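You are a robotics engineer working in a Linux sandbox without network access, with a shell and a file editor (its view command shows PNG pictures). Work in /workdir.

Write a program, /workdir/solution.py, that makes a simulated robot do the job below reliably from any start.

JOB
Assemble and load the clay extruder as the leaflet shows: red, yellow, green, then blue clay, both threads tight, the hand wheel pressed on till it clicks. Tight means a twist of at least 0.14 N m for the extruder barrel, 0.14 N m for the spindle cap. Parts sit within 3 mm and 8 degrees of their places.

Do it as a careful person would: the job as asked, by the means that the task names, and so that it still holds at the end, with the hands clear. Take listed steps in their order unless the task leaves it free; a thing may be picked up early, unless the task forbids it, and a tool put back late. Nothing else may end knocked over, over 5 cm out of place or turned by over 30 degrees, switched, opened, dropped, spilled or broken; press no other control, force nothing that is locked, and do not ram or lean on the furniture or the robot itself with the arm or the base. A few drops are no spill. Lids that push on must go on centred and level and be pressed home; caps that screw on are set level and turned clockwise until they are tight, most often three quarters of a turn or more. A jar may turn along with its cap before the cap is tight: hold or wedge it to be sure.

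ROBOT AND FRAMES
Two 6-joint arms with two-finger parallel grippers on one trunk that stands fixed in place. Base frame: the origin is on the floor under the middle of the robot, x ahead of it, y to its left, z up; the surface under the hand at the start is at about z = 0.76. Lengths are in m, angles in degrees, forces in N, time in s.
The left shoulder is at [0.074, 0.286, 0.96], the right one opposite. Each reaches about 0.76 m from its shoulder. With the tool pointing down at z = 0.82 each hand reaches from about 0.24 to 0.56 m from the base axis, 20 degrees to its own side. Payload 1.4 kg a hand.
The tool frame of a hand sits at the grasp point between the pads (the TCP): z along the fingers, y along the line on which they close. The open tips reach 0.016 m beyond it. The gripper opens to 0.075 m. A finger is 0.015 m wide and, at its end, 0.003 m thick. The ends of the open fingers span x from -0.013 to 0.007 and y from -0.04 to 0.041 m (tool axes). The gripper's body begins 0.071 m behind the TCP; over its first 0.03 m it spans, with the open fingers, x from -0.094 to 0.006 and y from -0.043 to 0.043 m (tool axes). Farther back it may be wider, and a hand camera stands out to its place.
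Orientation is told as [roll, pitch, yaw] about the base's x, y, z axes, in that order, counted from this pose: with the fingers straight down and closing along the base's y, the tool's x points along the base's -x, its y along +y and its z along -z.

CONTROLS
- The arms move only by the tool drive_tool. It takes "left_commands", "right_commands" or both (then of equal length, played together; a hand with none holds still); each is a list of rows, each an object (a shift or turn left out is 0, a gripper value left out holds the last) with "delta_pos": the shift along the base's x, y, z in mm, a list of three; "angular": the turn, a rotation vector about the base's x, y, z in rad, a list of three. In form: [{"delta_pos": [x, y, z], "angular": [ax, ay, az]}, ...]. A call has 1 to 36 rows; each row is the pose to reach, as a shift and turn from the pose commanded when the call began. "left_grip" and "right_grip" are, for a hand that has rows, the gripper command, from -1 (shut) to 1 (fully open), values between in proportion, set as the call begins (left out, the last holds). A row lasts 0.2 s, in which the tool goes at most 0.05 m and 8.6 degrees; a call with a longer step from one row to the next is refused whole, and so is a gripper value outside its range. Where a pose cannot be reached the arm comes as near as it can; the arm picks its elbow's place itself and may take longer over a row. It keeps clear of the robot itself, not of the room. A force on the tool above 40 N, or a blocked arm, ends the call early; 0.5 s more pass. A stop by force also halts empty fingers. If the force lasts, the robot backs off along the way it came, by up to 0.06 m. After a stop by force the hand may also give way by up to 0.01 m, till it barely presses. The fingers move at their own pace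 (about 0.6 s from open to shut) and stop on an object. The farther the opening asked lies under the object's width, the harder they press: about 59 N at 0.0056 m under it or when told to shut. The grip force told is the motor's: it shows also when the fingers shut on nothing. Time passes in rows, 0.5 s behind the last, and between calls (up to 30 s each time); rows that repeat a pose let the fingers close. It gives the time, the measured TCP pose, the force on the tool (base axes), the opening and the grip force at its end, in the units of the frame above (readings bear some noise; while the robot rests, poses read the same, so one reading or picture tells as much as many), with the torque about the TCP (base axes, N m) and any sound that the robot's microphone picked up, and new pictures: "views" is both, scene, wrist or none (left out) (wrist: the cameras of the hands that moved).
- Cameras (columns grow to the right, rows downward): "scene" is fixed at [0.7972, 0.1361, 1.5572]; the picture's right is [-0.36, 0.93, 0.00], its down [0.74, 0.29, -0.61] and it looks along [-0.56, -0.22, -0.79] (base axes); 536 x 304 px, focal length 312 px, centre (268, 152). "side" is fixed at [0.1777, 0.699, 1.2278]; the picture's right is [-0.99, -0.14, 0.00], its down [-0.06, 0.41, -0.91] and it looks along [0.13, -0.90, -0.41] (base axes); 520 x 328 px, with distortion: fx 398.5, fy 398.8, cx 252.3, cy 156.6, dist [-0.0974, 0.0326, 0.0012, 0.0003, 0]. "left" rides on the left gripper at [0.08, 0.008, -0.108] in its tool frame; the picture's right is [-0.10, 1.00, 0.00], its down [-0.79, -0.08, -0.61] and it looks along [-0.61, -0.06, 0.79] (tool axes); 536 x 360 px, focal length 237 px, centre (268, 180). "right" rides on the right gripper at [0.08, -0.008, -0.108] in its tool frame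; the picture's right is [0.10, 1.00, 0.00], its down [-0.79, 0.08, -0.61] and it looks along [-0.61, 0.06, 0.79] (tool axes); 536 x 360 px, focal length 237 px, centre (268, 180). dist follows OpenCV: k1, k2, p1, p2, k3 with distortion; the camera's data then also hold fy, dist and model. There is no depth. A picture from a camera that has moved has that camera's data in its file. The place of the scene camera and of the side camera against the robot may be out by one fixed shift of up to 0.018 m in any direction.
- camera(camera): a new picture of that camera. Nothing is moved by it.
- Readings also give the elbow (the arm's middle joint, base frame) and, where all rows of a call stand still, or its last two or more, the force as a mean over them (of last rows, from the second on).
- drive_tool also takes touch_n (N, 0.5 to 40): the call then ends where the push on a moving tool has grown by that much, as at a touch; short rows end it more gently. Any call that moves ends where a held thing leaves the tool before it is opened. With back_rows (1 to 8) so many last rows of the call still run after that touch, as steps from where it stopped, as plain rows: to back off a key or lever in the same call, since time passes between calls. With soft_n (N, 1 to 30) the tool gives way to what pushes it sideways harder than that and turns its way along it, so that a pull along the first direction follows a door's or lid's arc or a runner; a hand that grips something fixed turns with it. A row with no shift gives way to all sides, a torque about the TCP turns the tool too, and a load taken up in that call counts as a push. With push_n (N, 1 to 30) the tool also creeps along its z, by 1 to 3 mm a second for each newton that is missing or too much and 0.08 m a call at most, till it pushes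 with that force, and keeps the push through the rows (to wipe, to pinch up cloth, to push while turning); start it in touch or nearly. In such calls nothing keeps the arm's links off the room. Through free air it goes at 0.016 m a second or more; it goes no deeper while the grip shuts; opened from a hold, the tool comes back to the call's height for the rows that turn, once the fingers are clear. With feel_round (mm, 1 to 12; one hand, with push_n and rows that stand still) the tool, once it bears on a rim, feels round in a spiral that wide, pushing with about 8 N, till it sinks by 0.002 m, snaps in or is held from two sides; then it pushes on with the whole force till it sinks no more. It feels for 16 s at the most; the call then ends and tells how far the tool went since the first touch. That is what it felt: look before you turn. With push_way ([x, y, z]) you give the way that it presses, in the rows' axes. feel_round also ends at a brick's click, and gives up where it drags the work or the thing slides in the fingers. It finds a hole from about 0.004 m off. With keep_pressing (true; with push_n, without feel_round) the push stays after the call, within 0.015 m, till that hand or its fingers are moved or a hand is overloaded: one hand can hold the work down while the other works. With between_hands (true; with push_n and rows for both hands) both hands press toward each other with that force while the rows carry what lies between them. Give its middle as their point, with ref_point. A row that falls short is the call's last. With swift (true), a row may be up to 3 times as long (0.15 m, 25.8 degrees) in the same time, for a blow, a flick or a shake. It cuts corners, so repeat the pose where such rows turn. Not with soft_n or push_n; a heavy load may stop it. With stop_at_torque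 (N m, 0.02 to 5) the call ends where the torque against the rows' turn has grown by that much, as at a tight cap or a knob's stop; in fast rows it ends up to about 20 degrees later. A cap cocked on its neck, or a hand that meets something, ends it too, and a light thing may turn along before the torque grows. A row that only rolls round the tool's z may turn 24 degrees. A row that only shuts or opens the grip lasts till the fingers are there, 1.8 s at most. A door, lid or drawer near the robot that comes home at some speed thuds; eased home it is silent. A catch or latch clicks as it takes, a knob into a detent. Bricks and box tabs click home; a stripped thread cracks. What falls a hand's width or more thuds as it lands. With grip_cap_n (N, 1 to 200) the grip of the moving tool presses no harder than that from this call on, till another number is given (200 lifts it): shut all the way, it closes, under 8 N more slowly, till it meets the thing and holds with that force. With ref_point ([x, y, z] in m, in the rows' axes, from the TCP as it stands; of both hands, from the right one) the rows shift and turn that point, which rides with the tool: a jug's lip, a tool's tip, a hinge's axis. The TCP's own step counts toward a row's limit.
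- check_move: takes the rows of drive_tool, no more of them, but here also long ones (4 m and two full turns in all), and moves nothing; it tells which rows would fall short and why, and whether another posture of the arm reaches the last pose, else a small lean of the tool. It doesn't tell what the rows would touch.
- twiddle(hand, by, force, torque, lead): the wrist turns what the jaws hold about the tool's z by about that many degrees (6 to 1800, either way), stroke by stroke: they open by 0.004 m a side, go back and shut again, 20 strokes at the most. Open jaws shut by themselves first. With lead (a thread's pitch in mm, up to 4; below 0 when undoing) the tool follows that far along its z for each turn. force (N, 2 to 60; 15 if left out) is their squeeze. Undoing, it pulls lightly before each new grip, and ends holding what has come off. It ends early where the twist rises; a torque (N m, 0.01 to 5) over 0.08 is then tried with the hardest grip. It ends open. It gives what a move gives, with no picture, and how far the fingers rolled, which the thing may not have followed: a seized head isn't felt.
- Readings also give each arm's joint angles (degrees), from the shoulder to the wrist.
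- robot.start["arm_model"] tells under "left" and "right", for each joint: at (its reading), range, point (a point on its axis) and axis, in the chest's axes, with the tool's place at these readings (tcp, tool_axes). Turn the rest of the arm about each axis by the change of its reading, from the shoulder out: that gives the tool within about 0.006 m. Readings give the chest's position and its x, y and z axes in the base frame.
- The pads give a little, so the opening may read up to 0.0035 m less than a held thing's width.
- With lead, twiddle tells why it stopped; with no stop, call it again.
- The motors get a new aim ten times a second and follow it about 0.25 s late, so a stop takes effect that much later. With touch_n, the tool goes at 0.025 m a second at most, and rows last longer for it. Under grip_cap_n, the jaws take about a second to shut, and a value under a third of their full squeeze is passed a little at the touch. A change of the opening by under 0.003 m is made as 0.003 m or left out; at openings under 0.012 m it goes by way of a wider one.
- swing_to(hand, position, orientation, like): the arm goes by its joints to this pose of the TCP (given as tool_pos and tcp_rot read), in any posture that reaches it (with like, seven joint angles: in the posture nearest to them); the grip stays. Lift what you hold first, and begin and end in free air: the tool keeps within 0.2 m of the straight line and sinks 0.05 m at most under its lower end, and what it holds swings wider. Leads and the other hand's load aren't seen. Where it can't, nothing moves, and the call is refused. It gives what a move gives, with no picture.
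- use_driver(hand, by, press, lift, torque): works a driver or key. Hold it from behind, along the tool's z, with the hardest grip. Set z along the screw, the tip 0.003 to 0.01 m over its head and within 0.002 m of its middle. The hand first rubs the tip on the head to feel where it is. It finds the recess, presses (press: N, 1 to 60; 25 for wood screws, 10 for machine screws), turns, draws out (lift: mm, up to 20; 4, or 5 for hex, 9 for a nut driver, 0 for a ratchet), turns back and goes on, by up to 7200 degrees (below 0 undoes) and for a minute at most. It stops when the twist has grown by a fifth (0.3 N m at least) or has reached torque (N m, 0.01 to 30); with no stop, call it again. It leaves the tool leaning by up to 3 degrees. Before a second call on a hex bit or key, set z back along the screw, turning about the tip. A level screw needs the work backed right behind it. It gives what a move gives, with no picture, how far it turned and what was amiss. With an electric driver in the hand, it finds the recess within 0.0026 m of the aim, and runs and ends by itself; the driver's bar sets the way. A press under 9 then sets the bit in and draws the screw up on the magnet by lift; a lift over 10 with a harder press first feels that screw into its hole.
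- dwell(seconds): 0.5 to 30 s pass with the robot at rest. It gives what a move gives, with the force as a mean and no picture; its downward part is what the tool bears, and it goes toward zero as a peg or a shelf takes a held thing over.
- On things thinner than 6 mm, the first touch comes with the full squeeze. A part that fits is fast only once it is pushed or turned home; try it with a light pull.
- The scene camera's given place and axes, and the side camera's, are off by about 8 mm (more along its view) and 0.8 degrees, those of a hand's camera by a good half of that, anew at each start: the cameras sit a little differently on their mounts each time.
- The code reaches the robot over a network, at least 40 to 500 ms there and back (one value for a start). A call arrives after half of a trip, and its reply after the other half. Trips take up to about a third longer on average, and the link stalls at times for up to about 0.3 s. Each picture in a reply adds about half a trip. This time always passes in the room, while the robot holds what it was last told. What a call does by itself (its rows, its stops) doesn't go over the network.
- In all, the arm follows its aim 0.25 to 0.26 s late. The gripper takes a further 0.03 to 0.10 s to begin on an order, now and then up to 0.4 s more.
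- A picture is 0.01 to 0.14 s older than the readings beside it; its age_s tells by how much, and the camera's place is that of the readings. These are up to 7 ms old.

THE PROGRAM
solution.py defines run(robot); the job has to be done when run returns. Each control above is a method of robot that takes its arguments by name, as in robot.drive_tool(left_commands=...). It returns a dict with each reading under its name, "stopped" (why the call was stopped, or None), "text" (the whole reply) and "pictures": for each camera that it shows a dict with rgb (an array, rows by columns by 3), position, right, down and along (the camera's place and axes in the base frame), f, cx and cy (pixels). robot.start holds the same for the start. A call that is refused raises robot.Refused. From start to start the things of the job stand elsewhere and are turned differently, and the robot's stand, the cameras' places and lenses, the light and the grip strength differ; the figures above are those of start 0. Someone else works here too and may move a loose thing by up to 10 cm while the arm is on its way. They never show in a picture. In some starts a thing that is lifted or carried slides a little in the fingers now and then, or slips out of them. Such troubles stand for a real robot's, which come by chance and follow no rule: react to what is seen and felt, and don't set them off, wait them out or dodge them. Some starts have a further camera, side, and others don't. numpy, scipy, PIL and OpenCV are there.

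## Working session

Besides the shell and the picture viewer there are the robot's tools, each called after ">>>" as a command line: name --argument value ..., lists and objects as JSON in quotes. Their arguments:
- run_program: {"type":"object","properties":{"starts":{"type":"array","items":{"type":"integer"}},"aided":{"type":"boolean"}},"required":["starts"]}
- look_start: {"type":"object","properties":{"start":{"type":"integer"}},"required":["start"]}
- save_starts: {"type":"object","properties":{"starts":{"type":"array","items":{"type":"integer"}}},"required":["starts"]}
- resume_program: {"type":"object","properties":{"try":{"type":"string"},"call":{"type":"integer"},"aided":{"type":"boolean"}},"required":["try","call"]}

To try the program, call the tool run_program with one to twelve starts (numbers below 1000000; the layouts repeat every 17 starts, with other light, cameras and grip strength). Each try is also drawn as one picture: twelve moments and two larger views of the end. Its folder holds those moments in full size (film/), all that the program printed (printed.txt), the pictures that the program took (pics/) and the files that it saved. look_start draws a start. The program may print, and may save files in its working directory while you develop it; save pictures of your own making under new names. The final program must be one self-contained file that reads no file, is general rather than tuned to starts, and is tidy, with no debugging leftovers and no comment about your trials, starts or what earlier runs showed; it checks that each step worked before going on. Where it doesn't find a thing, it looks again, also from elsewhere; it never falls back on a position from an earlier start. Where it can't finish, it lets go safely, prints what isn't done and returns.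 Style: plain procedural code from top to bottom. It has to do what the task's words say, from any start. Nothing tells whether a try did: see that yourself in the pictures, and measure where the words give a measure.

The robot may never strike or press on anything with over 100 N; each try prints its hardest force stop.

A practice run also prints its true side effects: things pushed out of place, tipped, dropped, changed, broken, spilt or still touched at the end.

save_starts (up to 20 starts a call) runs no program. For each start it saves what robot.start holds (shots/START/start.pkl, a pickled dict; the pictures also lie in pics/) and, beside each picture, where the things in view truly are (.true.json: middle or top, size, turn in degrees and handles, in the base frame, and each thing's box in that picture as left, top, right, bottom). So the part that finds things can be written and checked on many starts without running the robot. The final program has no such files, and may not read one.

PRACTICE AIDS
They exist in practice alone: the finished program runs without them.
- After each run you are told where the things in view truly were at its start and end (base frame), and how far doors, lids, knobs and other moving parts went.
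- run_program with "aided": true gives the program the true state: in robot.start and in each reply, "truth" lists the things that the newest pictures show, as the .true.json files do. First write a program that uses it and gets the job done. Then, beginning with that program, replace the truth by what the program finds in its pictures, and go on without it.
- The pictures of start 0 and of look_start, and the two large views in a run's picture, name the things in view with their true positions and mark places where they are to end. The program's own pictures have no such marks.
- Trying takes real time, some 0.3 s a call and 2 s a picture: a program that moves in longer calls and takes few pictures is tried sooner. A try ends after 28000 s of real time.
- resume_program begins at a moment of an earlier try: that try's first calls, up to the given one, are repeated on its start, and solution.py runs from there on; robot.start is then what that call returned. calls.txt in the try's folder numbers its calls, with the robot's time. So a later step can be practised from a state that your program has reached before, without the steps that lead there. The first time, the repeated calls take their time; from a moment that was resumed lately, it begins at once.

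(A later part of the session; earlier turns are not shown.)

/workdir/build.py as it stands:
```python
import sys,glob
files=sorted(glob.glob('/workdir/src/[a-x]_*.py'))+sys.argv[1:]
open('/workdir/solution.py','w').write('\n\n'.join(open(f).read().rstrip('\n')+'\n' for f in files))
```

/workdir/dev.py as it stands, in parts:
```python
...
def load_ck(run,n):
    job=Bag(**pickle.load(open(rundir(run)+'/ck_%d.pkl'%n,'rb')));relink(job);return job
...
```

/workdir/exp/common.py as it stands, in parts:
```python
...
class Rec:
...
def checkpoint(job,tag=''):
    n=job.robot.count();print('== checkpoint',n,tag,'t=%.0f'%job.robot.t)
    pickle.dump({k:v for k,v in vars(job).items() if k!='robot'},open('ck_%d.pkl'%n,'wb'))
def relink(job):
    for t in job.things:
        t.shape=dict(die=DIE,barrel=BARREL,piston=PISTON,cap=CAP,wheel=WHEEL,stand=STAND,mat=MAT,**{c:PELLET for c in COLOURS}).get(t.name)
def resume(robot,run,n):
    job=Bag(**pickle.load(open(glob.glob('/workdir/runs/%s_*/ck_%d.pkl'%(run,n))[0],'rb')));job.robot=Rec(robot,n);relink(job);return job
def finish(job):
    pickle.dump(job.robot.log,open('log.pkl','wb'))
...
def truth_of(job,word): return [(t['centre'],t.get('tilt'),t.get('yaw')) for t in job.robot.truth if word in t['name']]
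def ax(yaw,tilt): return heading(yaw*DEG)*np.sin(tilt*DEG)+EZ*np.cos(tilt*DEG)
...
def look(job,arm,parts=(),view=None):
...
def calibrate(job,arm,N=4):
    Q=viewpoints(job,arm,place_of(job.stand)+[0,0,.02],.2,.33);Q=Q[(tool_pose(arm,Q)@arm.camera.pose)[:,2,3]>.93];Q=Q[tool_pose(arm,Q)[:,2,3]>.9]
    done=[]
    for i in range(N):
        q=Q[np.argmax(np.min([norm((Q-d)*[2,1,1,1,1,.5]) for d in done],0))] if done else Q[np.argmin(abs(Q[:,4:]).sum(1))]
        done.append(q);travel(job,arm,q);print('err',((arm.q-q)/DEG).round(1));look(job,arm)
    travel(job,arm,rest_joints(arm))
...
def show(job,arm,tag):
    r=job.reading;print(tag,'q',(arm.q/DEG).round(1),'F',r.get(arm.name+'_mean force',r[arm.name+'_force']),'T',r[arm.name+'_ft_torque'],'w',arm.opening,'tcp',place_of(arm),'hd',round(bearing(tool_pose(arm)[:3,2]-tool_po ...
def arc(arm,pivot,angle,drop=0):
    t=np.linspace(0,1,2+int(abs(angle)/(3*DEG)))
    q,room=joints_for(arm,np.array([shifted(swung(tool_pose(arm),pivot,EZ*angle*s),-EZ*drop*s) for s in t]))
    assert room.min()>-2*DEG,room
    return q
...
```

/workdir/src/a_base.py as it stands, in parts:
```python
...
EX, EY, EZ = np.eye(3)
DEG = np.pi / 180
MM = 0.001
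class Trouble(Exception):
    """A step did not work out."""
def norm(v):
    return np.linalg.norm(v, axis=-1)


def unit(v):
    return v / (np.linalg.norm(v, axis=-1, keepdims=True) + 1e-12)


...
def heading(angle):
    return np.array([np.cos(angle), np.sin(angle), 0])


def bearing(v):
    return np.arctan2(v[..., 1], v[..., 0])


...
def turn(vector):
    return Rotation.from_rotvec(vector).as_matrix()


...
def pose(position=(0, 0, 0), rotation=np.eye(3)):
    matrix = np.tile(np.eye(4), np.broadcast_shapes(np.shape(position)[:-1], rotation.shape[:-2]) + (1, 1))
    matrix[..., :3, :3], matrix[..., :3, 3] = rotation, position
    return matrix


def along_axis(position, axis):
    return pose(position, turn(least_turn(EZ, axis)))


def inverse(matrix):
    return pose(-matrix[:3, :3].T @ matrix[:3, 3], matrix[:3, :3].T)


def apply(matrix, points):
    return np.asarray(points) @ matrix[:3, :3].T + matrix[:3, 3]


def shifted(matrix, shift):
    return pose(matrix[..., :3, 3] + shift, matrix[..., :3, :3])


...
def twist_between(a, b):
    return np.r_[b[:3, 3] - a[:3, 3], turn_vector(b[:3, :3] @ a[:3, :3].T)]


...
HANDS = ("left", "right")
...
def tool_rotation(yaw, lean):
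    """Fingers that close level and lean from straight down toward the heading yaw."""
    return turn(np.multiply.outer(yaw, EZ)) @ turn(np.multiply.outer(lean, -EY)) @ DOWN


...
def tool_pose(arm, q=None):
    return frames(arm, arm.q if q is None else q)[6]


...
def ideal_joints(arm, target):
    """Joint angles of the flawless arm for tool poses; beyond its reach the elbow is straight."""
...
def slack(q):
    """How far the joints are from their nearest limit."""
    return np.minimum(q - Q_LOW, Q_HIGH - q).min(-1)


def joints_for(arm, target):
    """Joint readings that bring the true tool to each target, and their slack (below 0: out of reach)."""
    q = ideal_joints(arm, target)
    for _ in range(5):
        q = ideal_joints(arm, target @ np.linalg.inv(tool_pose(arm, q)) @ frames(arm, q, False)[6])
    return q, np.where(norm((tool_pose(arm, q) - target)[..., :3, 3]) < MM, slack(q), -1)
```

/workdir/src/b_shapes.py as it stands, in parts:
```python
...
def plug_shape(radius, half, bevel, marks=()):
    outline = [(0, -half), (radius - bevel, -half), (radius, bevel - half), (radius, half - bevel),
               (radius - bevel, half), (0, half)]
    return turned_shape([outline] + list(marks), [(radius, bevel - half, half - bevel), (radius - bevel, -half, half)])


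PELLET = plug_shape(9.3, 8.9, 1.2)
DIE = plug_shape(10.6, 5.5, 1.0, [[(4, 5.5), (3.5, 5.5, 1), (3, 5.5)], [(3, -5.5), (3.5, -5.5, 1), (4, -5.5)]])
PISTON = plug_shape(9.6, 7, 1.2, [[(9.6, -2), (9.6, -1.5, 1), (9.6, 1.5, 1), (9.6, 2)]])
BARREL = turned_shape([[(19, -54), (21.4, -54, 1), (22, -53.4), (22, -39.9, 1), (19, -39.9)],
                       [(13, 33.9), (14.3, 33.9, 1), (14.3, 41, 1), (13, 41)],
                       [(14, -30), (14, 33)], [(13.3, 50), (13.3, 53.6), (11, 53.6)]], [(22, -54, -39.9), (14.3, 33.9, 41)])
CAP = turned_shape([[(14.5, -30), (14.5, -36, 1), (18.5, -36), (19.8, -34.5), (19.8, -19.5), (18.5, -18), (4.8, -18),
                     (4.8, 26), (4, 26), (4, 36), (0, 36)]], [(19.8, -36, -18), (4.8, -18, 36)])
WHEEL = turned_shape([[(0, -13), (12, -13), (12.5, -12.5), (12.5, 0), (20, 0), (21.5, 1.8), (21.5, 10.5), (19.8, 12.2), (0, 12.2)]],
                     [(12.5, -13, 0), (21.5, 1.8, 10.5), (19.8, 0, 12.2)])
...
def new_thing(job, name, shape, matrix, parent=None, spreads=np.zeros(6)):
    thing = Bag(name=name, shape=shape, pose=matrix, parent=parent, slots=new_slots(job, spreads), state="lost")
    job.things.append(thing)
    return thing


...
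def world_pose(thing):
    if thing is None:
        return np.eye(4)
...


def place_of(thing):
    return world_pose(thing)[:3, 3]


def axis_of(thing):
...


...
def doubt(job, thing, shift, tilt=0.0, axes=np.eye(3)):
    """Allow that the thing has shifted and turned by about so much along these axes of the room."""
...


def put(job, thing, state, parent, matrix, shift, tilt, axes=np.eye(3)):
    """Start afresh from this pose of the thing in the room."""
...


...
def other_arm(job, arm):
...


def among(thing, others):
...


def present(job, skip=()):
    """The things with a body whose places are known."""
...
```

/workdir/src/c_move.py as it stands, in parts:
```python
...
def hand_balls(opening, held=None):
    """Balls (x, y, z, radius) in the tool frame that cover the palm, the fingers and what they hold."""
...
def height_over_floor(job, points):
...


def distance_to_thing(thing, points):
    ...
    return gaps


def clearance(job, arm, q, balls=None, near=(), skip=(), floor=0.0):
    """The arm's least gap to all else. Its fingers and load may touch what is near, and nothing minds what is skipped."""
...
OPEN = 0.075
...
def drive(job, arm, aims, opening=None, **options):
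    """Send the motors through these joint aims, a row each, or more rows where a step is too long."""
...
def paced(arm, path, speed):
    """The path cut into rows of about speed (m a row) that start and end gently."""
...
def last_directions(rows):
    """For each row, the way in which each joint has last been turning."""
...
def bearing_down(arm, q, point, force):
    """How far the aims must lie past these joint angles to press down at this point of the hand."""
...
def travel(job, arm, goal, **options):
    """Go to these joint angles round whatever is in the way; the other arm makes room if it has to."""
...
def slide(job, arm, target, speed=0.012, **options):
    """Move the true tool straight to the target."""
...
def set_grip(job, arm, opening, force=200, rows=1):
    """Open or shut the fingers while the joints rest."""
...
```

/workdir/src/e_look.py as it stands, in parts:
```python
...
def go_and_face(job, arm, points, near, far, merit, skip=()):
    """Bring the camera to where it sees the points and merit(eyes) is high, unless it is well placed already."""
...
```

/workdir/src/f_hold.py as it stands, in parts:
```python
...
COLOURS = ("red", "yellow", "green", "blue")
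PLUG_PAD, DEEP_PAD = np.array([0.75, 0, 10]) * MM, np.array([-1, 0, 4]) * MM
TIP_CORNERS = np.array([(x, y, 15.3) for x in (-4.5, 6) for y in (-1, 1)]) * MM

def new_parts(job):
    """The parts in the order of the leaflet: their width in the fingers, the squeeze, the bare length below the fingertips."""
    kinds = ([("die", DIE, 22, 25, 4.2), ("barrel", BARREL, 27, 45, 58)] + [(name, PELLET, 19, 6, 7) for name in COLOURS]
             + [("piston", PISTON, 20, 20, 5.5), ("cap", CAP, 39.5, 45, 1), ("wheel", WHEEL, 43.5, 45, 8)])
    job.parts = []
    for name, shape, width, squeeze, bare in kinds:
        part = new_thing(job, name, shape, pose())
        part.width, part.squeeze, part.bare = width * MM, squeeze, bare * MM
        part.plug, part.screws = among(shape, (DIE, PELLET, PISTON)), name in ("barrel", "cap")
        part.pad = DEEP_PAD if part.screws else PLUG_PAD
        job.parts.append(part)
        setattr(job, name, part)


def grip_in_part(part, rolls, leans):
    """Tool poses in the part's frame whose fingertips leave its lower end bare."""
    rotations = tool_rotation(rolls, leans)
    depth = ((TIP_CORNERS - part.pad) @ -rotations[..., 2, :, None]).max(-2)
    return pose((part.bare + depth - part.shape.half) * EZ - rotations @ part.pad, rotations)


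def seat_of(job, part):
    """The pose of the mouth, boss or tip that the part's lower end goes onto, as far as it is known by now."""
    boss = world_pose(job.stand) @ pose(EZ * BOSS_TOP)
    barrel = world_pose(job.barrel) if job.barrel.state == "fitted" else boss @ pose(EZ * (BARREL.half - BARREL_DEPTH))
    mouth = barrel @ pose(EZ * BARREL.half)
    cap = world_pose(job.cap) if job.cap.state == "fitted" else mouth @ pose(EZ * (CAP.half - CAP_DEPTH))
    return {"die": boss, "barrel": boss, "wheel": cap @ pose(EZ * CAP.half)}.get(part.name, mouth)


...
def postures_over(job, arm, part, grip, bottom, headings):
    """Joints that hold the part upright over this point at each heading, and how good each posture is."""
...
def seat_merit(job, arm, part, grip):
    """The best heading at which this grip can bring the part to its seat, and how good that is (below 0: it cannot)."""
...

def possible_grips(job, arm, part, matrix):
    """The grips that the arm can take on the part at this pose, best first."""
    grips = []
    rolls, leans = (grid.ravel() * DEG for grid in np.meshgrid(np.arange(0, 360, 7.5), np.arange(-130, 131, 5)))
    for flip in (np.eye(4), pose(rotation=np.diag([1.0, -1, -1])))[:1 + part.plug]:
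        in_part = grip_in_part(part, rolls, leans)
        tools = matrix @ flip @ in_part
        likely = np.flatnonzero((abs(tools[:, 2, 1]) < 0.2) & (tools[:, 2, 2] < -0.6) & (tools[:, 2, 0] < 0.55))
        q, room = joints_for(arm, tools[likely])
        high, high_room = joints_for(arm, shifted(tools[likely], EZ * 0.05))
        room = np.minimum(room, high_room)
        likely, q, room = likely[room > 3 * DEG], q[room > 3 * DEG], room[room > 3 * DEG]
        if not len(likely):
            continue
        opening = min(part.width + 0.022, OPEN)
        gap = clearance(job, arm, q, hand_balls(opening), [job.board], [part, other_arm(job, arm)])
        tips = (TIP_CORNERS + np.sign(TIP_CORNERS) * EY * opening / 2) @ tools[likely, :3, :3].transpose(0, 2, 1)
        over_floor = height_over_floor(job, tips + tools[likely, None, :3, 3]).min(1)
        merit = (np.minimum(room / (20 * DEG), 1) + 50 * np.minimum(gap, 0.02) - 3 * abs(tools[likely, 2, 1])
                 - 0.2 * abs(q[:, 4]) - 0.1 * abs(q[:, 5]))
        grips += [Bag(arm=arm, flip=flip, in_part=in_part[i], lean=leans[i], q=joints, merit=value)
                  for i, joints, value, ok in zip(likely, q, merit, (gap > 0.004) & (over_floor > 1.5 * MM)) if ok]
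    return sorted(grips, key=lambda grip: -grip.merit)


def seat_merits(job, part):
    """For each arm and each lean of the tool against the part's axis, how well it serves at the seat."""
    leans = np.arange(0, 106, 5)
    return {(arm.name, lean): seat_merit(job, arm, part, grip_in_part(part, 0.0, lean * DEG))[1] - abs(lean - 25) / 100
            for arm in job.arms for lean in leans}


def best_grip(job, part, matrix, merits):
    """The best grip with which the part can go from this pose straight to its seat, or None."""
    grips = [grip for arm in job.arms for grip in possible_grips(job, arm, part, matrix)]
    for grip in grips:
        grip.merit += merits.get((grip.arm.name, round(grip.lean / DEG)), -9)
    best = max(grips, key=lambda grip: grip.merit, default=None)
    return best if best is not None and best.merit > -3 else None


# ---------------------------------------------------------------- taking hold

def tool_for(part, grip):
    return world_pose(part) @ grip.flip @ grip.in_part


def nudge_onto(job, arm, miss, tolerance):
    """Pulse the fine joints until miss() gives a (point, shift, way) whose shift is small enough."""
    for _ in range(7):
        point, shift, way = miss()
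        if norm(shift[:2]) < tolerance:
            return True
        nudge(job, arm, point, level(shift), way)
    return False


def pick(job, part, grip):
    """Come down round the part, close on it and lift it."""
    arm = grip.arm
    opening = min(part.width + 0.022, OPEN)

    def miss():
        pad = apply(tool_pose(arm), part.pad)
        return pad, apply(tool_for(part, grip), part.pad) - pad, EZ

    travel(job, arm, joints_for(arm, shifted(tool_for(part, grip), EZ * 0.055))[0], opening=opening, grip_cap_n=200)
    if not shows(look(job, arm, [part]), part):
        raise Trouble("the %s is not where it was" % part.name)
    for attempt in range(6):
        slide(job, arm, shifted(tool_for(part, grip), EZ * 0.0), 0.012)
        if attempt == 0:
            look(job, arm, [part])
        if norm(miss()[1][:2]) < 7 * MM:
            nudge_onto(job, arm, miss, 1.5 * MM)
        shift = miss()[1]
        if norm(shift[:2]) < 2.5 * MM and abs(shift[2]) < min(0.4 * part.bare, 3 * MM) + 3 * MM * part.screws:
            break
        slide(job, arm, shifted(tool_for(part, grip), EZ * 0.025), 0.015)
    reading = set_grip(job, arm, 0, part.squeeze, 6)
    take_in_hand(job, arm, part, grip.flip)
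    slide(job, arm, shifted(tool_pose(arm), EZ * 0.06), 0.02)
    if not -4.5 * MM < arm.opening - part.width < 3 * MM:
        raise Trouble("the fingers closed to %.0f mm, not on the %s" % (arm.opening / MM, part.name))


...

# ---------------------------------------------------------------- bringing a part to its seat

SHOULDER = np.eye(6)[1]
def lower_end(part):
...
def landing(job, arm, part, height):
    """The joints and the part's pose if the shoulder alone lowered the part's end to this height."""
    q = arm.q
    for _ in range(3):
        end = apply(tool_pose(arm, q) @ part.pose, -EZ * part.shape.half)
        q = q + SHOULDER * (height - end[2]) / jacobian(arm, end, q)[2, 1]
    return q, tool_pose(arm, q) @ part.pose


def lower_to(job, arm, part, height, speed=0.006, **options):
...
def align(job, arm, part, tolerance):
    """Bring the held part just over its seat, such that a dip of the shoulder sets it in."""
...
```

View /workdir/v/a.png

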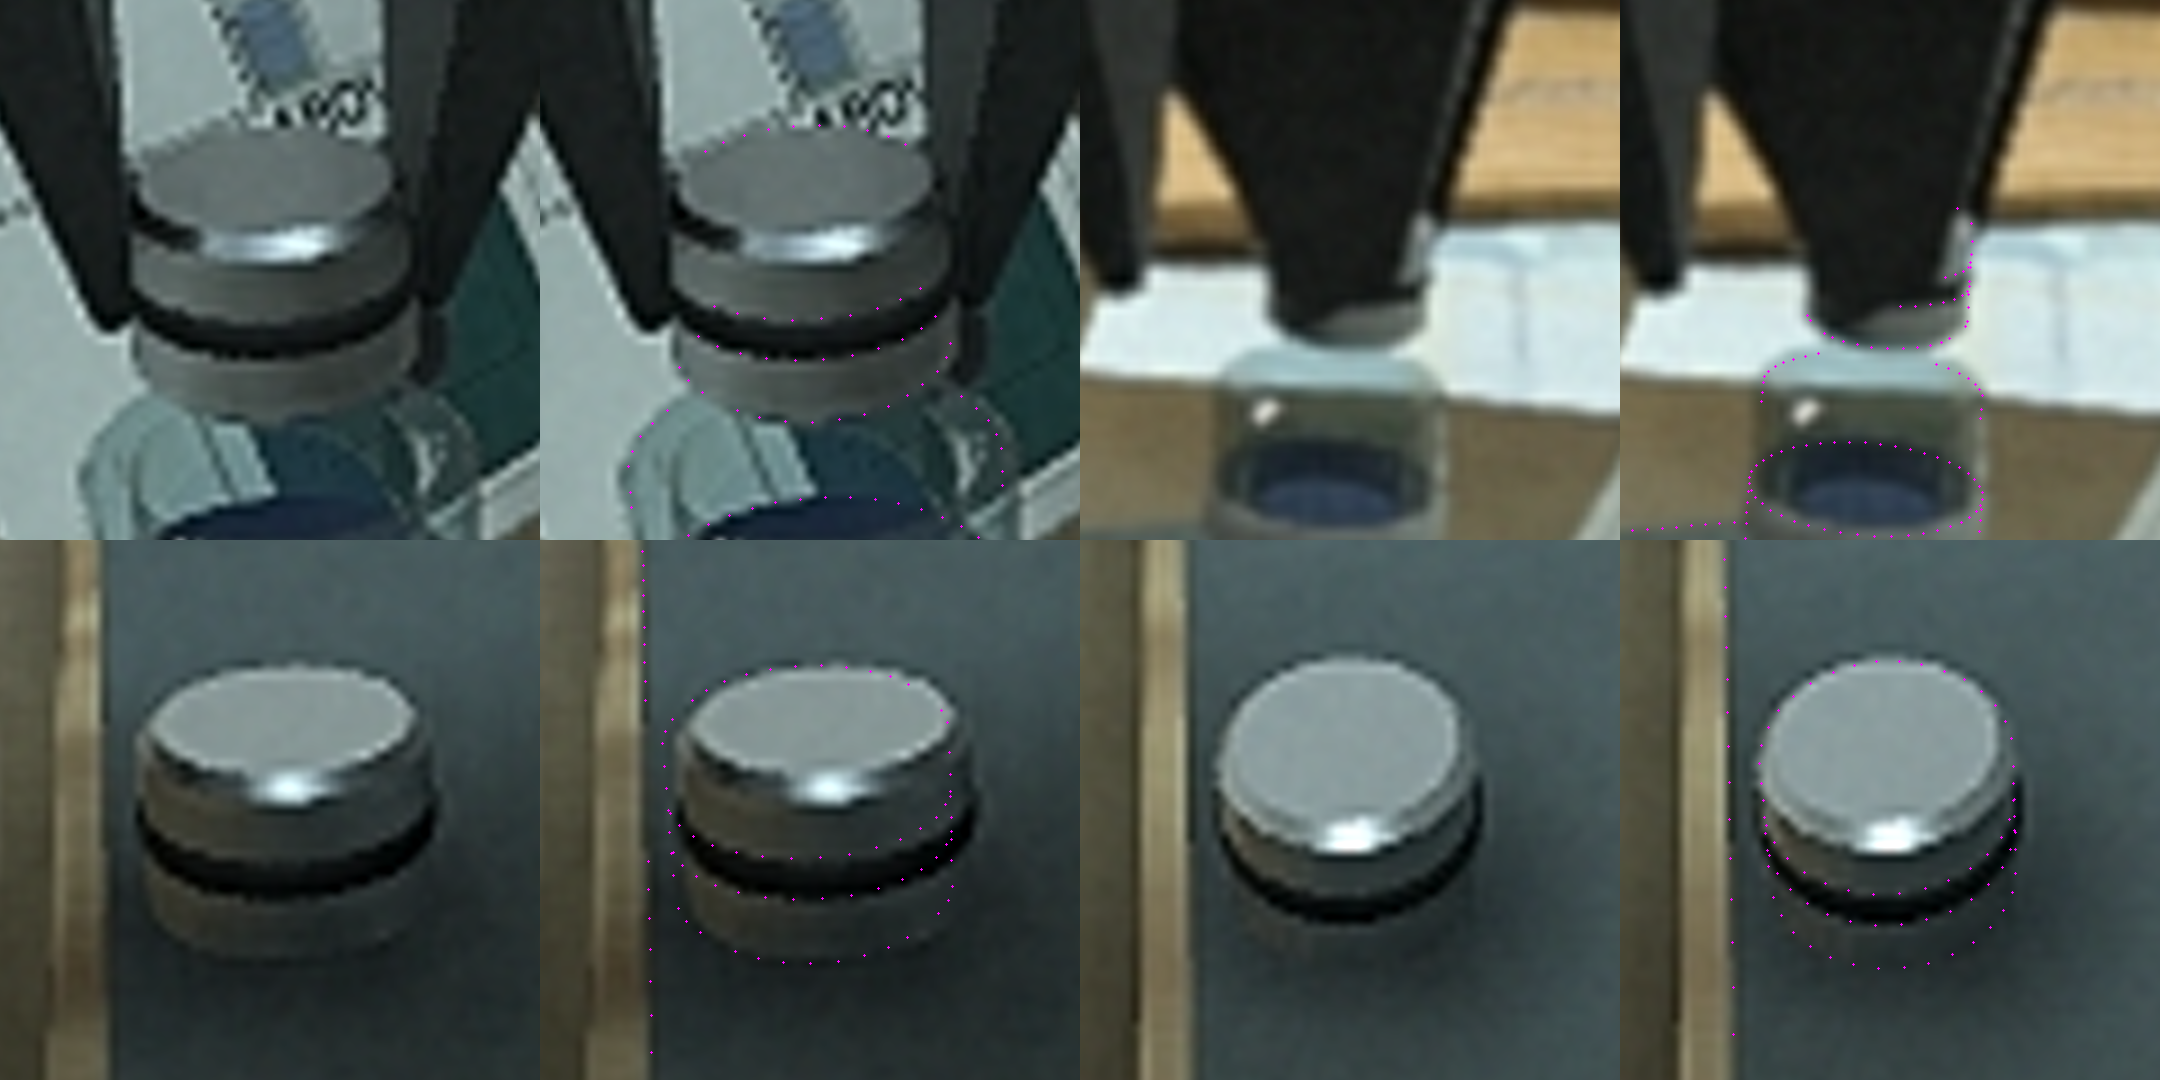

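```bash
cd /workdir && python - <<'EOF'
s=open('src/b_shapes.py').read()
s=s.replace("PISTON = plug_shape(9.6, 7, 1.2, [[(9.6, -2), (9.6, -1.5, 1), (9.6, 1.5, 1), (9.6, 2)]])",
"PISTON = plug_shape(9.6, 7, 1.2, [[(9.8, -2), (9.8, -1.4, 1), (9.8, 1.4, 1), (9.8, 2)]])")
open('src/b_shapes.py','w').write(s)
EOF
cat > src/g_fit.py <<'EOF'
# ---------------------------------------------------------------- pushing and turning home

def depth_in_seat(job, part):
    return seat_of(job, part)[2, 3] - lower_end(part)[2]


def press(job, arm, point, force, rock=0.0):
    """Bear down at this point of the hand, rocking the light joints so that a chamfer can guide it."""
    rest = arm.q + arm.sag
    push = SHOULDER * arm.drag + bearing_down(arm, arm.q, point, force)
    sway = (arm.drag + rock / np.array([0.5, 1, 1, 0.22, 0.16, 1])) * [1, 0, 0, 1, 1, 0] * (rock > 0)
    turns = [[a, 0, 0, b, -a, 0] for a, b in ((1, 0), (0, 1), (-1, 0), (0, -1)) * 2]
    return drive(job, arm, [rest + push / 2, rest + push, *(rest + push + sway * turns), rest + push, rest + push])


def relax(job, arm):
    drive(job, arm, [arm.q + arm.sag])


def turning_range(job, arm, part, grip):
    """Joint angles for the longest clockwise stroke that the arm can make with this grip on the seated part."""
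    bottom = np.r_[seat_of(job, part)[:2, 3], lower_end(part)[2]]
    headings = bearing(bottom - arm.base) + np.arange(72, -73, -3) * DEG
    q, merit = postures_over(job, arm, part, grip, bottom, headings)
    gaps = clearance(job, arm, q, hand_balls(OPEN), present(job), [part, other_arm(job, arm)])
    fine = (slack(q) > 8 * DEG) & (merit > -3) & (gaps > 0.012) & (abs(q[:, 4]) < 70 * DEG)
    run = max(np.split(np.arange(len(q)), np.flatnonzero(~fine)), key=len)
    return q[run[fine[run]]]


def stroke(job, arm, part, path, speed):
    """Turn the gripped part along the path, bearing down lightly. Tells how far it went and whether it met the twist."""
    rows = paced(arm, np.vstack([arm.q, path]), speed)
    push = np.array([bearing_down(arm, q, part.pad, 4) for q in rows])
    aims = rows[1:] + arm.sag + last_directions(rows) * arm.drag + push[1:]
    before = tool_pose(arm)
    reading = drive(job, arm, [rows[0] + arm.sag + push[0], *aims, aims[-1], rows[-1] + arm.sag], stop_at_torque=0.3)
    return -twist_between(before, tool_pose(arm))[5], reading
EOF
cat > exp/e11.py <<'EOF'
def prep(job):
    put(job,job.barrel,'fitted',job.stand,world_pose(job.stand)@pose(EZ*.1),.1*MM,0.)
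    for a in job.arms: job.cov[a.slots,a.slots]+=np.diag(np.tile([.7*MM]*3+[.15*DEG]*3,8)**2);doubt(job,a.camera,1.5*MM,.2*DEG)
    doubt(job,job.board,MM*np.array([1,1,0]));doubt(job,job.stand,MM*np.array([1,1,0]))
def run(robot):
    job=resume(robot,'018',454);L,R=job.arms;prep(job);part=job.cap
    def tell(tag):
        show(job,arm,tag);job.robot.camera(camera='scene');print('   ',truth_of(job,'cap'),truth_of(job,'barrel'),truth_of(job,'stand'))
    try:
        for arm in job.arms: calibrate(job,arm,3)
        put(job,part,'loose',None,along_axis([.514,-.157,.783],ax(68,107)),np.array([5,5,.5])*MM,np.array([1,1,10])*DEG)
        go_and_face(job,R,np.array([place_of(part)]),.13,.18,lambda e:unit(e-place_of(part))[:,2],[part]);look(job,R,[part])
        print(place_of(part),bearing(axis_of(part))/DEG,np.arccos(axis_of(part)[2])/DEG);checkpoint(job,'seen')
        g=best_grip(job,part,world_pose(part),seat_merits(job,part));print(g.arm.name,g.lean/DEG,g.q/DEG,g.merit);arm=g.arm;o=other_arm(job,arm)
        pick(job,part,g);print('width',g.arm.opening);checkpoint(job,'picked')
        align(job,g.arm,part,.7*MM);print(truth_of(job,'cap'),truth_of(job,'stand'),place_of(part));checkpoint(job,'aligned');show(job,arm,'aligned')
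        lower_to(job,arm,part,seat_of(job,part)[2,3]-8*MM,free=False);tell('low');print(depth_in_seat(job,part))
        press(job,arm,part.pad,4,1*MM);tell('pressed');print(depth_in_seat(job,part));relax(job,arm)
        look(job,o,[part]);print(depth_in_seat(job,part));checkpoint(job,'low')
    except Exception: traceback.print_exc(file=__import__('sys').stdout)
    finish(job)
EOF
python - <<'EOF'
s=open('/workdir/exp/common.py').read()
s=s[:s.index("def arc(arm")]
open('/workdir/exp/common.py','w').write(s)
from dev import *
job=load_ck('018',454);part=job.cap
put(job,part,'loose',None,along_axis([.514,-.157,.783],heading(68*DEG)*np.sin(107*DEG)+EZ*np.cos(107*DEG)),0.,0.)
M=seat_merits(job,part);print({k:round(v,2) for k,v in M.items() if v>-3})
for arm in job.arms:
    G=possible_grips(job,arm,part,world_pose(part));print(arm.name,sorted({round(g.lean/DEG) for g in G}))
EOF
python build.py exp/common.py exp/e11.py
```

```text
{('left', np.int64(25)): np.float64(0.81), ('left', np.int64(30)): np.float64(0.95), ('left', np.int64(35)): np.float64(0.9), ('left', np.int64(40)): np.float64(0.85), ('left', np.int64(45)): np.float64(0.8), ('left', np.int64(50)): np.float64(0.75), ('left', np.int64(55)): np.float64(0.7), ('left', np.int64(60)): np.float64(0.65), ('left', np.int64(65)): np.float64(0.59), ('left', np.int64(70)): np.float64(0.54), ('left', np.int64(75)): np.float64(0.49), ('left', np.int64(80)): np.float64(0.44), ('left', np.int64(85)): np.float64(0.39), ('left', np.int64(90)): np.float64(0.18), ('right', np.int64(30)): np.float64(0.56), ('right', np.int64(35)): np.float64(0.84), ('right', np.int64(40)): np.float64(0.83), ('right', np.int64(45)): np.float64(0.78), ('right', np.int64(50)): np.float64(0.73), ('right', np.int64(55)): np.float64(0.68), ('right', np.int64(60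)): np.float64(0.63), ('right', np.int64(65)): np.float64(0.58), ('right', np.int64(70)): np.float64(0.53), ('right', np.int64(75)): np.float64(0.48), ('right', np.int64(80)): np.float64(0.43), ('right', np.int64(85)): np.float64(0.38), ('right', np.int64(90)): np.float64(0.33), ('right', np.int64(95)): np.float64(-0.02)}
left []
right [-130, -125, -120, 100, 105, 110, 115, 120, 125, 130]
```

```bash
cd /workdir && python - <<'EOF'
s=open('src/f_hold.py').read()
a=s.index("def possible_grips");b=s.index("# ---------------------------------------------------------------- taking hold")
s=s[:a]+'''def seat_merits(job, part):
    """For each arm and each lean of the tool against the part's axis, how well it serves at the seat."""
    return {(arm.name, lean): seat_merit(job, arm, part, grip_in_part(part, 0.0, lean * DEG))[1] - abs(lean - 25) / 100
            for arm in job.arms for lean in range(0, 100, 5)}


def wide_enough(part):
    return min(part.width + 0.022, OPEN)


def tool_merits(job, arm, part, tools):
    """How good each tool pose is for taking the part from the bench or leaving it there (-9: not at all)."""
    merits = np.full(len(tools), -9.0)
    likely = np.flatnonzero((abs(tools[:, 2, 1]) < 0.2) & (tools[:, 2, 2] < -0.5) & (tools[:, 2, 0] < 0.6))
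    likely = likely[slack(ideal_joints(arm, tools[likely])) > -4 * DEG] if len(likely) else likely
    if len(likely):
        q, room = joints_for(arm, tools[likely])
        room = np.minimum(room, joints_for(arm, shifted(tools[likely], EZ * 0.05))[1])
        gap = clearance(job, arm, q, hand_balls(wide_enough(part)), [job.board], [part, other_arm(job, arm)])
        tips = (TIP_CORNERS + np.sign(TIP_CORNERS) * EY * wide_enough(part) / 2) @ tools[likely, :3, :3].transpose(0, 2, 1)
        over_floor = height_over_floor(job, tips + tools[likely, None, :3, 3]).min(1)
        merit = (np.minimum(room / (20 * DEG), 1) + 50 * np.minimum(gap, 0.02) - 3 * abs(tools[likely, 2, 1])
                 - 0.2 * abs(q[:, 4]) - 0.1 * abs(q[:, 5]))
        merits[likely] = np.where((room > 3 * DEG) & (gap > 0.004) & (over_floor > 1.5 * MM), merit, -9)
    return merits


def possible_grips(job, part):
    """For each arm and lean, the best grip that it can take on the part where it lies."""
    grips = []
    rolls, leans = np.meshgrid(np.arange(0, 360, 5), np.arange(-175, 180, 5))
    in_part = grip_in_part(part, rolls.ravel() * DEG, leans.ravel() * DEG)
    for flip in (np.eye(4), pose(rotation=np.diag([1.0, -1, -1])))[:1 + part.plug]:
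        for arm in job.arms:
            merits = tool_merits(job, arm, part, world_pose(part) @ flip @ in_part).reshape(rolls.shape)
            grips += [Bag(arm=arm, flip=flip, lean=lean, merit=row.max(), in_part=options[row.argmax()])
                      for lean, row, options in zip(leans[:, 0], merits, in_part.reshape(*rolls.shape, 4, 4)) if row.max() > -3]
    return grips


def rest_pose(shape, floor, yaw, tilt):
    """Poses of a shape that rests on these points of the floor, its axis tilted toward the heading yaw."""
    height = (np.vstack(shape.outlines)[:, :2] @ [np.sin(tilt), -np.cos(tilt)]).max()
    return pose(floor + height * EZ, turn(np.multiply.outer(yaw, EZ)) @ turn(tilt * EY))


def resting_places(job, part):
    """Free places on the board for the part, and how well it could go on from each to its seat."""
    spots = apply(job.board.pose, [(x, y, 0) for x in (-0.1, -0.06, -0.02, 0.02, 0.06) for y in np.arange(-0.24, 0.25, 0.04)])
    poses = rest_pose(part.shape, spots[:, None], np.arange(0, 360, 15) * DEG, part.rest_tilt)
    centres = poses[..., None, :3, 3] + part.shape.balls[:, 2:3] * poses[..., None, :3, 2]
    room = np.min([distance_to_thing(thing, centres) - part.shape.balls[:, 3] for thing in present(job, [part])], 0).min(-1)
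    merits = np.full(room.shape, -9.0)
    free = room > 0.015
    for (hand, lean), at_seat in part.seat_merits.items():
        if at_seat > -3 and lean % 10 == 0:
            tools = poses[free] @ grip_in_part(part, 0.0, lean * DEG)
            merits[free] = np.maximum(merits[free], at_seat + tool_merits(job, job.arms[HANDS.index(hand)], part, tools))
    if part.rest_tilt == 0:
        merits[:] = merits.max(1, keepdims=True)
    merits = np.maximum(merits, -2)
    merits = (merits + np.roll(merits, 1, 1) + np.roll(merits, -1, 1)) / 3 + 20 * np.minimum(room, 0.05)
    return poses[free], merits[free]


def squared_up(grip):
    """The same grip on a round part, told with the fingers closing along the part's y and pointing to its +x."""
    angle = bearing(grip[:3, 1]) - np.pi / 2
    return pose(rotation=turn(-EZ * (angle + np.pi * (grip[:3, 2] @ heading(angle) < 0)))) @ grip


def best_rest(job, arm, part, grip, places):
    """The best of the resting places that this grip reaches, as (tool pose, merit)."""
    tools = places[0] @ squared_up(grip)
    merits = tool_merits(job, arm, part, tools) + 1.5 * places[1] - 2 * norm(tools[:, :3, 3] - place_of(part))
    return tools[merits.argmax()], merits.max()


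def choose_grip(job, part):
    """A grip that takes the part straight to its seat if there is one, else one that can lay it down better."""
    part.seat_merits = seat_merits(job, part)
    grips = possible_grips(job, part)
    if not grips:
        raise Trouble("neither hand can get at the %s" % part.name)
    merits = [grip.merit + part.seat_merits.get((grip.arm.name, grip.lean), -9) for grip in grips]
    if max(merits) < 0.3:
        places = resting_places(job, part)
        merits = [max(direct + 3.5, grip.merit + best_rest(job, grip.arm, part, grip.in_part, places)[1] - 3)
                  for grip, direct in zip(grips, merits)]
    return grips[int(np.argmax(merits))]


'''+s[b:]
s=s.replace("        part.pad = DEEP_PAD","        part.rest_tilt = {\"barrel\": 95, \"cap\": 107}.get(name, 0) * DEG\n        part.pad = DEEP_PAD")
s=s.replace("    opening = min(part.width + 0.022, OPEN)\n\n    def miss","\n    def miss").replace("opening=opening, grip_cap_n=200","opening=wide_enough(part), grip_cap_n=200")
s=s.replace('''# ---------------------------------------------------------------- bringing a part''','''def set_down(job, arm, part):
    """Lay the held part on a free place of the board from which it can be taken better."""
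    tool, merit = best_rest(job, arm, part, inverse(part.pose), resting_places(job, part))
    if merit < -5:
        raise Trouble("there is no place to lay the %s down" % part.name)
    travel(job, arm, joints_for(arm, shifted(tool, EZ * 0.05))[0])
    slide(job, arm, shifted(tool, EZ * 0.008), 0.015)
    slide(job, arm, shifted(tool, EZ * -0.002), 0.005, free=False)
    let_go(job, arm)
    slide(job, arm, shifted(tool_pose(arm), EZ * 0.06), 0.02)


def let_go(job, arm):
    part, arm.held = arm.held, None
    put(job, part, "loose", None, world_pose(part), 4 * MM, 5 * DEG)
    set_grip(job, arm, wide_enough(part), rows=3)


# ---------------------------------------------------------------- bringing a part''')
open('src/f_hold.py','w').write(s)
EOF
cat > t25.py <<'EOF'
from dev import *
job=load_ck('018',454);part=job.cap;part.rest_tilt=107*DEG
put(job,part,'loose',None,along_axis([.514,-.157,.783],heading(68*DEG)*np.sin(107*DEG)+EZ*np.cos(107*DEG)),0.,0.)
t=time.process_time();g=choose_grip(job,part);print(g,time.process_time()-t)
t=time.process_time();P=resting_places(job,part);print(time.process_time()-t,len(P[0]),P[1].max())
T,m=best_rest(job,g.arm,part,g.in_part,P);print(T,m,joints_for(g.arm,T)[0]/DEG)
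put(job,part,'loose',None,T@inverse(squared_up(g.in_part)),0.,0.);print(world_pose(part))
g=choose_grip(job,part);print(g.arm.name,g.lean,g.merit,joints_for(g.arm,tool_for(part,g))[0]/DEG)
EOF
python t25.py | cut -c1-200 | tail -22
```

```text
       [ 0.9951,  0.0786,  0.06  , -0.0081],
       [ 0.0007, -0.6125,  0.7904, -0.1083],
       [ 0.    ,  0.    ,  0.    ,  1.    ]]), drag=array([0.0105, 0.0231, 0.0172, 0.0242, 0.0194, 0.015 ]), sag=array([-0.0058, -0.0018, -0.0063,  0.0041,  0.0032,  0.0062]), kick=array([0.0087, 0.03
       [ 0.9954,  0.0739,  0.0615, -0.0011],
       [-0.0031, -0.6147,  0.7888, -0.1062],
       [ 0.    ,  0.    ,  0.    ,  1.    ]]), parent=namespace(...), slots=slice(102, 108, None), state='lost'), q=array([ 0.3407,  0.2947,  0.0013, -0.7555,  0.5215,  0.7334]), aim=array([ 0.3373,  
       [0., 1., 0., 0.],
       [0., 0., 1., 0.],
       [0., 0., 0., 1.]]), lean=np.int64(120), merit=np.float64(1.75748791660191), in_part=array([[ 0.171 , -0.9397,  0.2962, -0.001 ],
       [ 0.4698,  0.342 ,  0.8138, -0.0028],
       [-0.866 ,  0.    ,  0.5   , -0.0375],
       [ 0.    ,  0.    ,  0.    ,  1.    ]])) 1.3966749250000001
0.21187977300000016 1125 3.333695541596047
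[[-0.2522  0.9659  0.0582  0.431 ]
 [ 0.9412  0.2588 -0.2173 -0.1562]
 [-0.225   0.     -0.9744  0.7971]
 [ 0.      0.      0.      1.    ]] 6.353299050135784 [ 19.29    41.5431   0.1298 -36.0747 -10.9231 -91.3841]
[[-0.0757  0.9659  0.2475  0.44  ]
 [ 0.2824  0.2588 -0.9237 -0.19  ]
 [-0.9563 -0.     -0.2924  0.7834]
 [ 0.      0.      0.      1.    ]]
right 75 1.7609746056221045 [  1.8225  52.0908  -3.7004 -35.399   32.8525 -71.2464]
```

```bash
cd /workdir && python - <<'EOF'
s=open('src/f_hold.py').read()
a=s.index("def new_parts");b=s.index("def seat_of")
s=s[:a]+'''def new_parts(job):
    """The parts in the leaflet's order, with their width in the fingers, the squeeze that they get, the length to leave
    bare below the fingertips, the least height of the pads on them, and the tilt at which they come to rest."""
    kinds = ([("die", DIE, 22, 25, 4.2, 5.5, 0), ("barrel", BARREL, 28, 40, 58, 58, 95)]
             + [(colour, PELLET, 19, 6, 7, 9, 0) for colour in COLOURS]
             + [("piston", PISTON, 20, 20, 5.5, 7, 0), ("cap", CAP, 40, 40, 1, 8, 107), ("wheel", WHEEL, 44, 55, 8, 18, 0)])
    job.parts = []
    for name, shape, width, squeeze, bare, waist, tilt in kinds:
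        part = new_thing(job, name, shape, pose())
        part.width, part.squeeze, part.bare, part.waist, part.rest_tilt = width * MM, squeeze, bare * MM, waist * MM, tilt * DEG
        part.plug, part.screws = among(shape, (DIE, PELLET, PISTON)), name in ("barrel", "cap")
        part.pad = DEEP_PAD if part.screws else PLUG_PAD
        job.parts.append(part)
        setattr(job, name, part)


def grip_in_part(part, rolls, leans):
    """Tool poses in the part's frame whose fingertips leave its lower end bare."""
    rotations = tool_rotation(rolls, leans)
    height = np.maximum(part.bare + ((TIP_CORNERS - part.pad) @ -rotations[..., 2, :, None]).max(-2), part.waist)
    return pose((height - part.shape.half) * EZ - rotations @ part.pad, rotations)


'''+s[b:]
open('src/f_hold.py','w').write(s)
s=open('exp/common.py').read()
s=s.replace("job.robot=Rec(robot,n);relink(job);return job","job.robot=Rec(robot,n);relink(job);refresh(job);return job")
s+='''
def refresh(job):
    j=Bag(cov=np.zeros((0,0)),things=[]);new_parts(j)
    for a,b in zip(job.parts,j.parts):
        for k,v in vars(b).items():
            if k not in('pose','parent','slots','state') and (not hasattr(a,k) or k in('width','squeeze','bare','waist','pad')): setattr(a,k,v)
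'''
open('exp/common.py','w').write(s)
s=open('exp/e11.py').read()
s=s.replace("""        g=best_grip(job,part,world_pose(part),seat_merits(job,part));print(g.arm.name,g.lean/DEG,g.q/DEG,g.merit);arm=g.arm;o=other_arm(job,arm)
        pick(job,part,g);print('width',g.arm.opening);checkpoint(job,'picked')
""","""        for _ in range(3):
            g=choose_grip(job,part);print(g.arm.name,g.lean,g.merit);arm=g.arm;o=other_arm(job,arm)
            pick(job,part,g);print('width',g.arm.opening);tell('picked');checkpoint(job,'picked')
            if seat_merit(job,arm,part,inverse(part.pose))[1]>-3: break
            set_down(job,arm,part);tell('down');print(place_of(part),bearing(axis_of(part))/DEG);look(job,arm,[part]);print(place_of(part),bearing(axis_of(part))/DEG);checkpoint(job,'down')
""")
open('exp/e11.py','w').write(s)
EOF
python build.py exp/common.py exp/e11.py
```

```text
(no output)
```

>>> resume_program --try "018_start10" --call 454 --aided true

```text
start 10: the program ran to its end; ended at 926 s after 121 calls; force stops 0; side effects: ext head is still touched; picture: runs/019_start10/film.png
truly, at the start (base frame, m): brass die middle [0.332, -0.037, 0.774], turned 174.0 degrees; clay pellet middle [0.436, -0.088, 0.778], turned 75.0 degrees; clay pellet middle [0.342, 0.085, 0.778], turned 78.0 degrees; clay pellet middle [0.303, 0.038, 0.778], turned 2.0 degrees; clay pellet middle [0.335, 0.146, 0.778], turned -7.0 degrees; piston middle [0.362, 0.293, 0.776], turned 60.0 degrees; extruder barrel middle [0.416, 0.244, 0.788], turned 92.0 degrees; spindle cap middle [0.512, -0.156, 0.783], turned 75.0 degrees; hand wheel middle [0.351, -0.278, 0.782], turned -65.0 degrees; extruder board middle [0.42, 0.01, 0.764], turned -90.0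 degrees; extruder stand middle [0.47, 0.01, 0.799], turned -90.0 degrees; extruder leaflet middle [0.7, -0.003, 0.893], turned -86.0 degrees
truly, at the end (base frame, m): brass die middle [0.471, 0.008, 0.829], turned -170.0 degrees; clay pellet middle [0.471, 0.007, 0.844], turned 48.0 degrees; clay pellet middle [0.471, 0.008, 0.862], turned 88.0 degrees; clay pellet middle [0.471, 0.008, 0.88], turned 17.0 degrees; clay pellet middle [0.471, 0.007, 0.898], turned -12.0 degrees; piston middle [0.471, 0.007, 0.914], turned 24.0 degrees; extruder barrel middle [0.471, 0.008, 0.869], turned -153.0 degrees; spindle cap middle [0.467, 0.006, 0.969], turned -130.0 degrees; hand wheel middle [0.351, -0.279, 0.782], turned -65.0 degrees; extruder stand middle [0.471, 0.008, 0.799], turned -91.0 degrees; extruder board middle [0.421, 0.009, 0.764], turned -90.0 degrees; extruder leaflet middle [0.7, -0.003, 0.893], turned -86.0 degrees; kneaded clay lump middle [0.879, -0.02, 0.773]
0.1s
  look 514 left {'mat': 0.86, 'stand': 0.9, 'barrel': 0.85, 'cap': 0.72} [-0.1  0.   0.1  0.  -0.   0. ] [array([-0.1, -0. ,  0. ])] 0.2s
align cap 8.37 [ 1.13  2.04 -0.  ] 1.71
  look 522 right {'mat': 0.0, 'stand': 0.0, 'barrel': 0.73, 'cap': 0.77} [ 0.2 -0.4  0.  -0.   0.  -0.1] [array([ 0.4, -0.4, -0.1])] 0.1s
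  look 523 left {'mat': 0.87, 'stand': 0.91, 'barrel': 0.86, 'cap': 0.74} [-0.2  0.1  0.1  0.  -0.   0. ] [array([-0.1, -0.1, -0. ])] 0.2s
align cap 8.59 [ 0.88  2.55 -0.  ] 1.71
  look 531 right {'mat': 0.0, 'stand': 0.0, 'barrel': 0.7, 'cap': 0.76} [ 0.2 -0.4  0.1 -0.   0.  -0.1] [array([ 0.4, -0.5, -0. ])] 0.1s
  look 532 left {'mat': 0.87, 'stand': 0.89, 'barrel': 0.87, 'cap': 0.68} [-0.1  0.1 -0.   0.  -0.   0. ] [array([-0. ,  0. ,  0.1])] 0.1s
align cap 9.72 [ 1.13  2.28 -0.  ] 1.82
  look 540 right {'mat': 0.0, 'stand': 0.0, 'barrel': 0.72, 'cap': 0.76} [-0.5  0.4 -0.1 -0.   0.   0.1] [array([-0.4,  0.7, -0.1])] 0.1s
  look 541 left {'mat': 0.86, 'stand': 0.9, 'barrel': 0.86, 'cap': 0.65} [-0.1  0.1 -0.  -0.  -0.   0. ] [array([-0.3, -0.2, -0.2])] 0.1s
align cap 9.77 [ 1.47  2.31 -0.  ] 1.82
  look 549 right {'mat': 0.0, 'stand': 0.0, 'barrel': 0.71, 'cap': 0.75} [-0.2  0.1  0.1 -0.   0.   0. ] [array([-0.1,  0.3,  0.1])] 0.1s
  look 550 left {'mat': 0.87, 'stand': 0.9, 'barrel': 0.86, 'cap': 0.62} [-0.1 -0.   0.  -0.  -0.  -0. ] [array([-0.1, -0. ,  0.1])] 0.1s
align cap 10.04 [1.62 2.31 0.  ] 1.76
  look 558 right {'mat': 0.0, 'stand': 0.0, 'barrel': 0.72, 'cap': 0.73} [ 0.8 -0.9  0.4  0.  -0.  -0.2] [array([ 0.9, -1.1,  0.5])] 0.1s
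  look 559 left {'mat': 0.88, 'stand': 0.89, 'barrel': 0.87, 'cap': 0.63} [-0.1  0.   0.   0.  -0.   0. ] [array([-0.2, -0.1, -0.1])] 0.2s
align cap 10.21 [ 0.47  3.9  -0.  ] 1.92
  look 567 right {'mat': 0.0, 'stand': 0.0, 'barrel': 0.71, 'cap': 0.75} [-0.5  0.4 -0.3 -0.   0.1  0.1] [array([-0.4,  0.7, -0.4])] 0.1s
  look 568 left {'mat': 0.88, 'stand': 0.88, 'barrel': 0.85, 'cap': 0.62} [-0.  0. -0.  0. -0.  0.] [array([0. , 0. , 0.2])] 0.1s
align cap 10.43 [ 1.61  2.66 -0.  ] 1.75
Traceback (most recent call last):
  File "solution.py", line 1390, in run
    align(job,g.arm,part,.7*MM);print(truth_of(job,'cap'),truth_of(job,'stand'),place_of(part));checkpoint(job,'aligned');show(job,arm,'aligned')
    ~~~~~^^^^^^^^^^^^^^^^^^^^^^
  File "solution.py", line 1248, in align
    raise Trouble("the %s would not line up with its seat" % part.name)
<run_path>.Trouble: the cap would not line up with its seat
```

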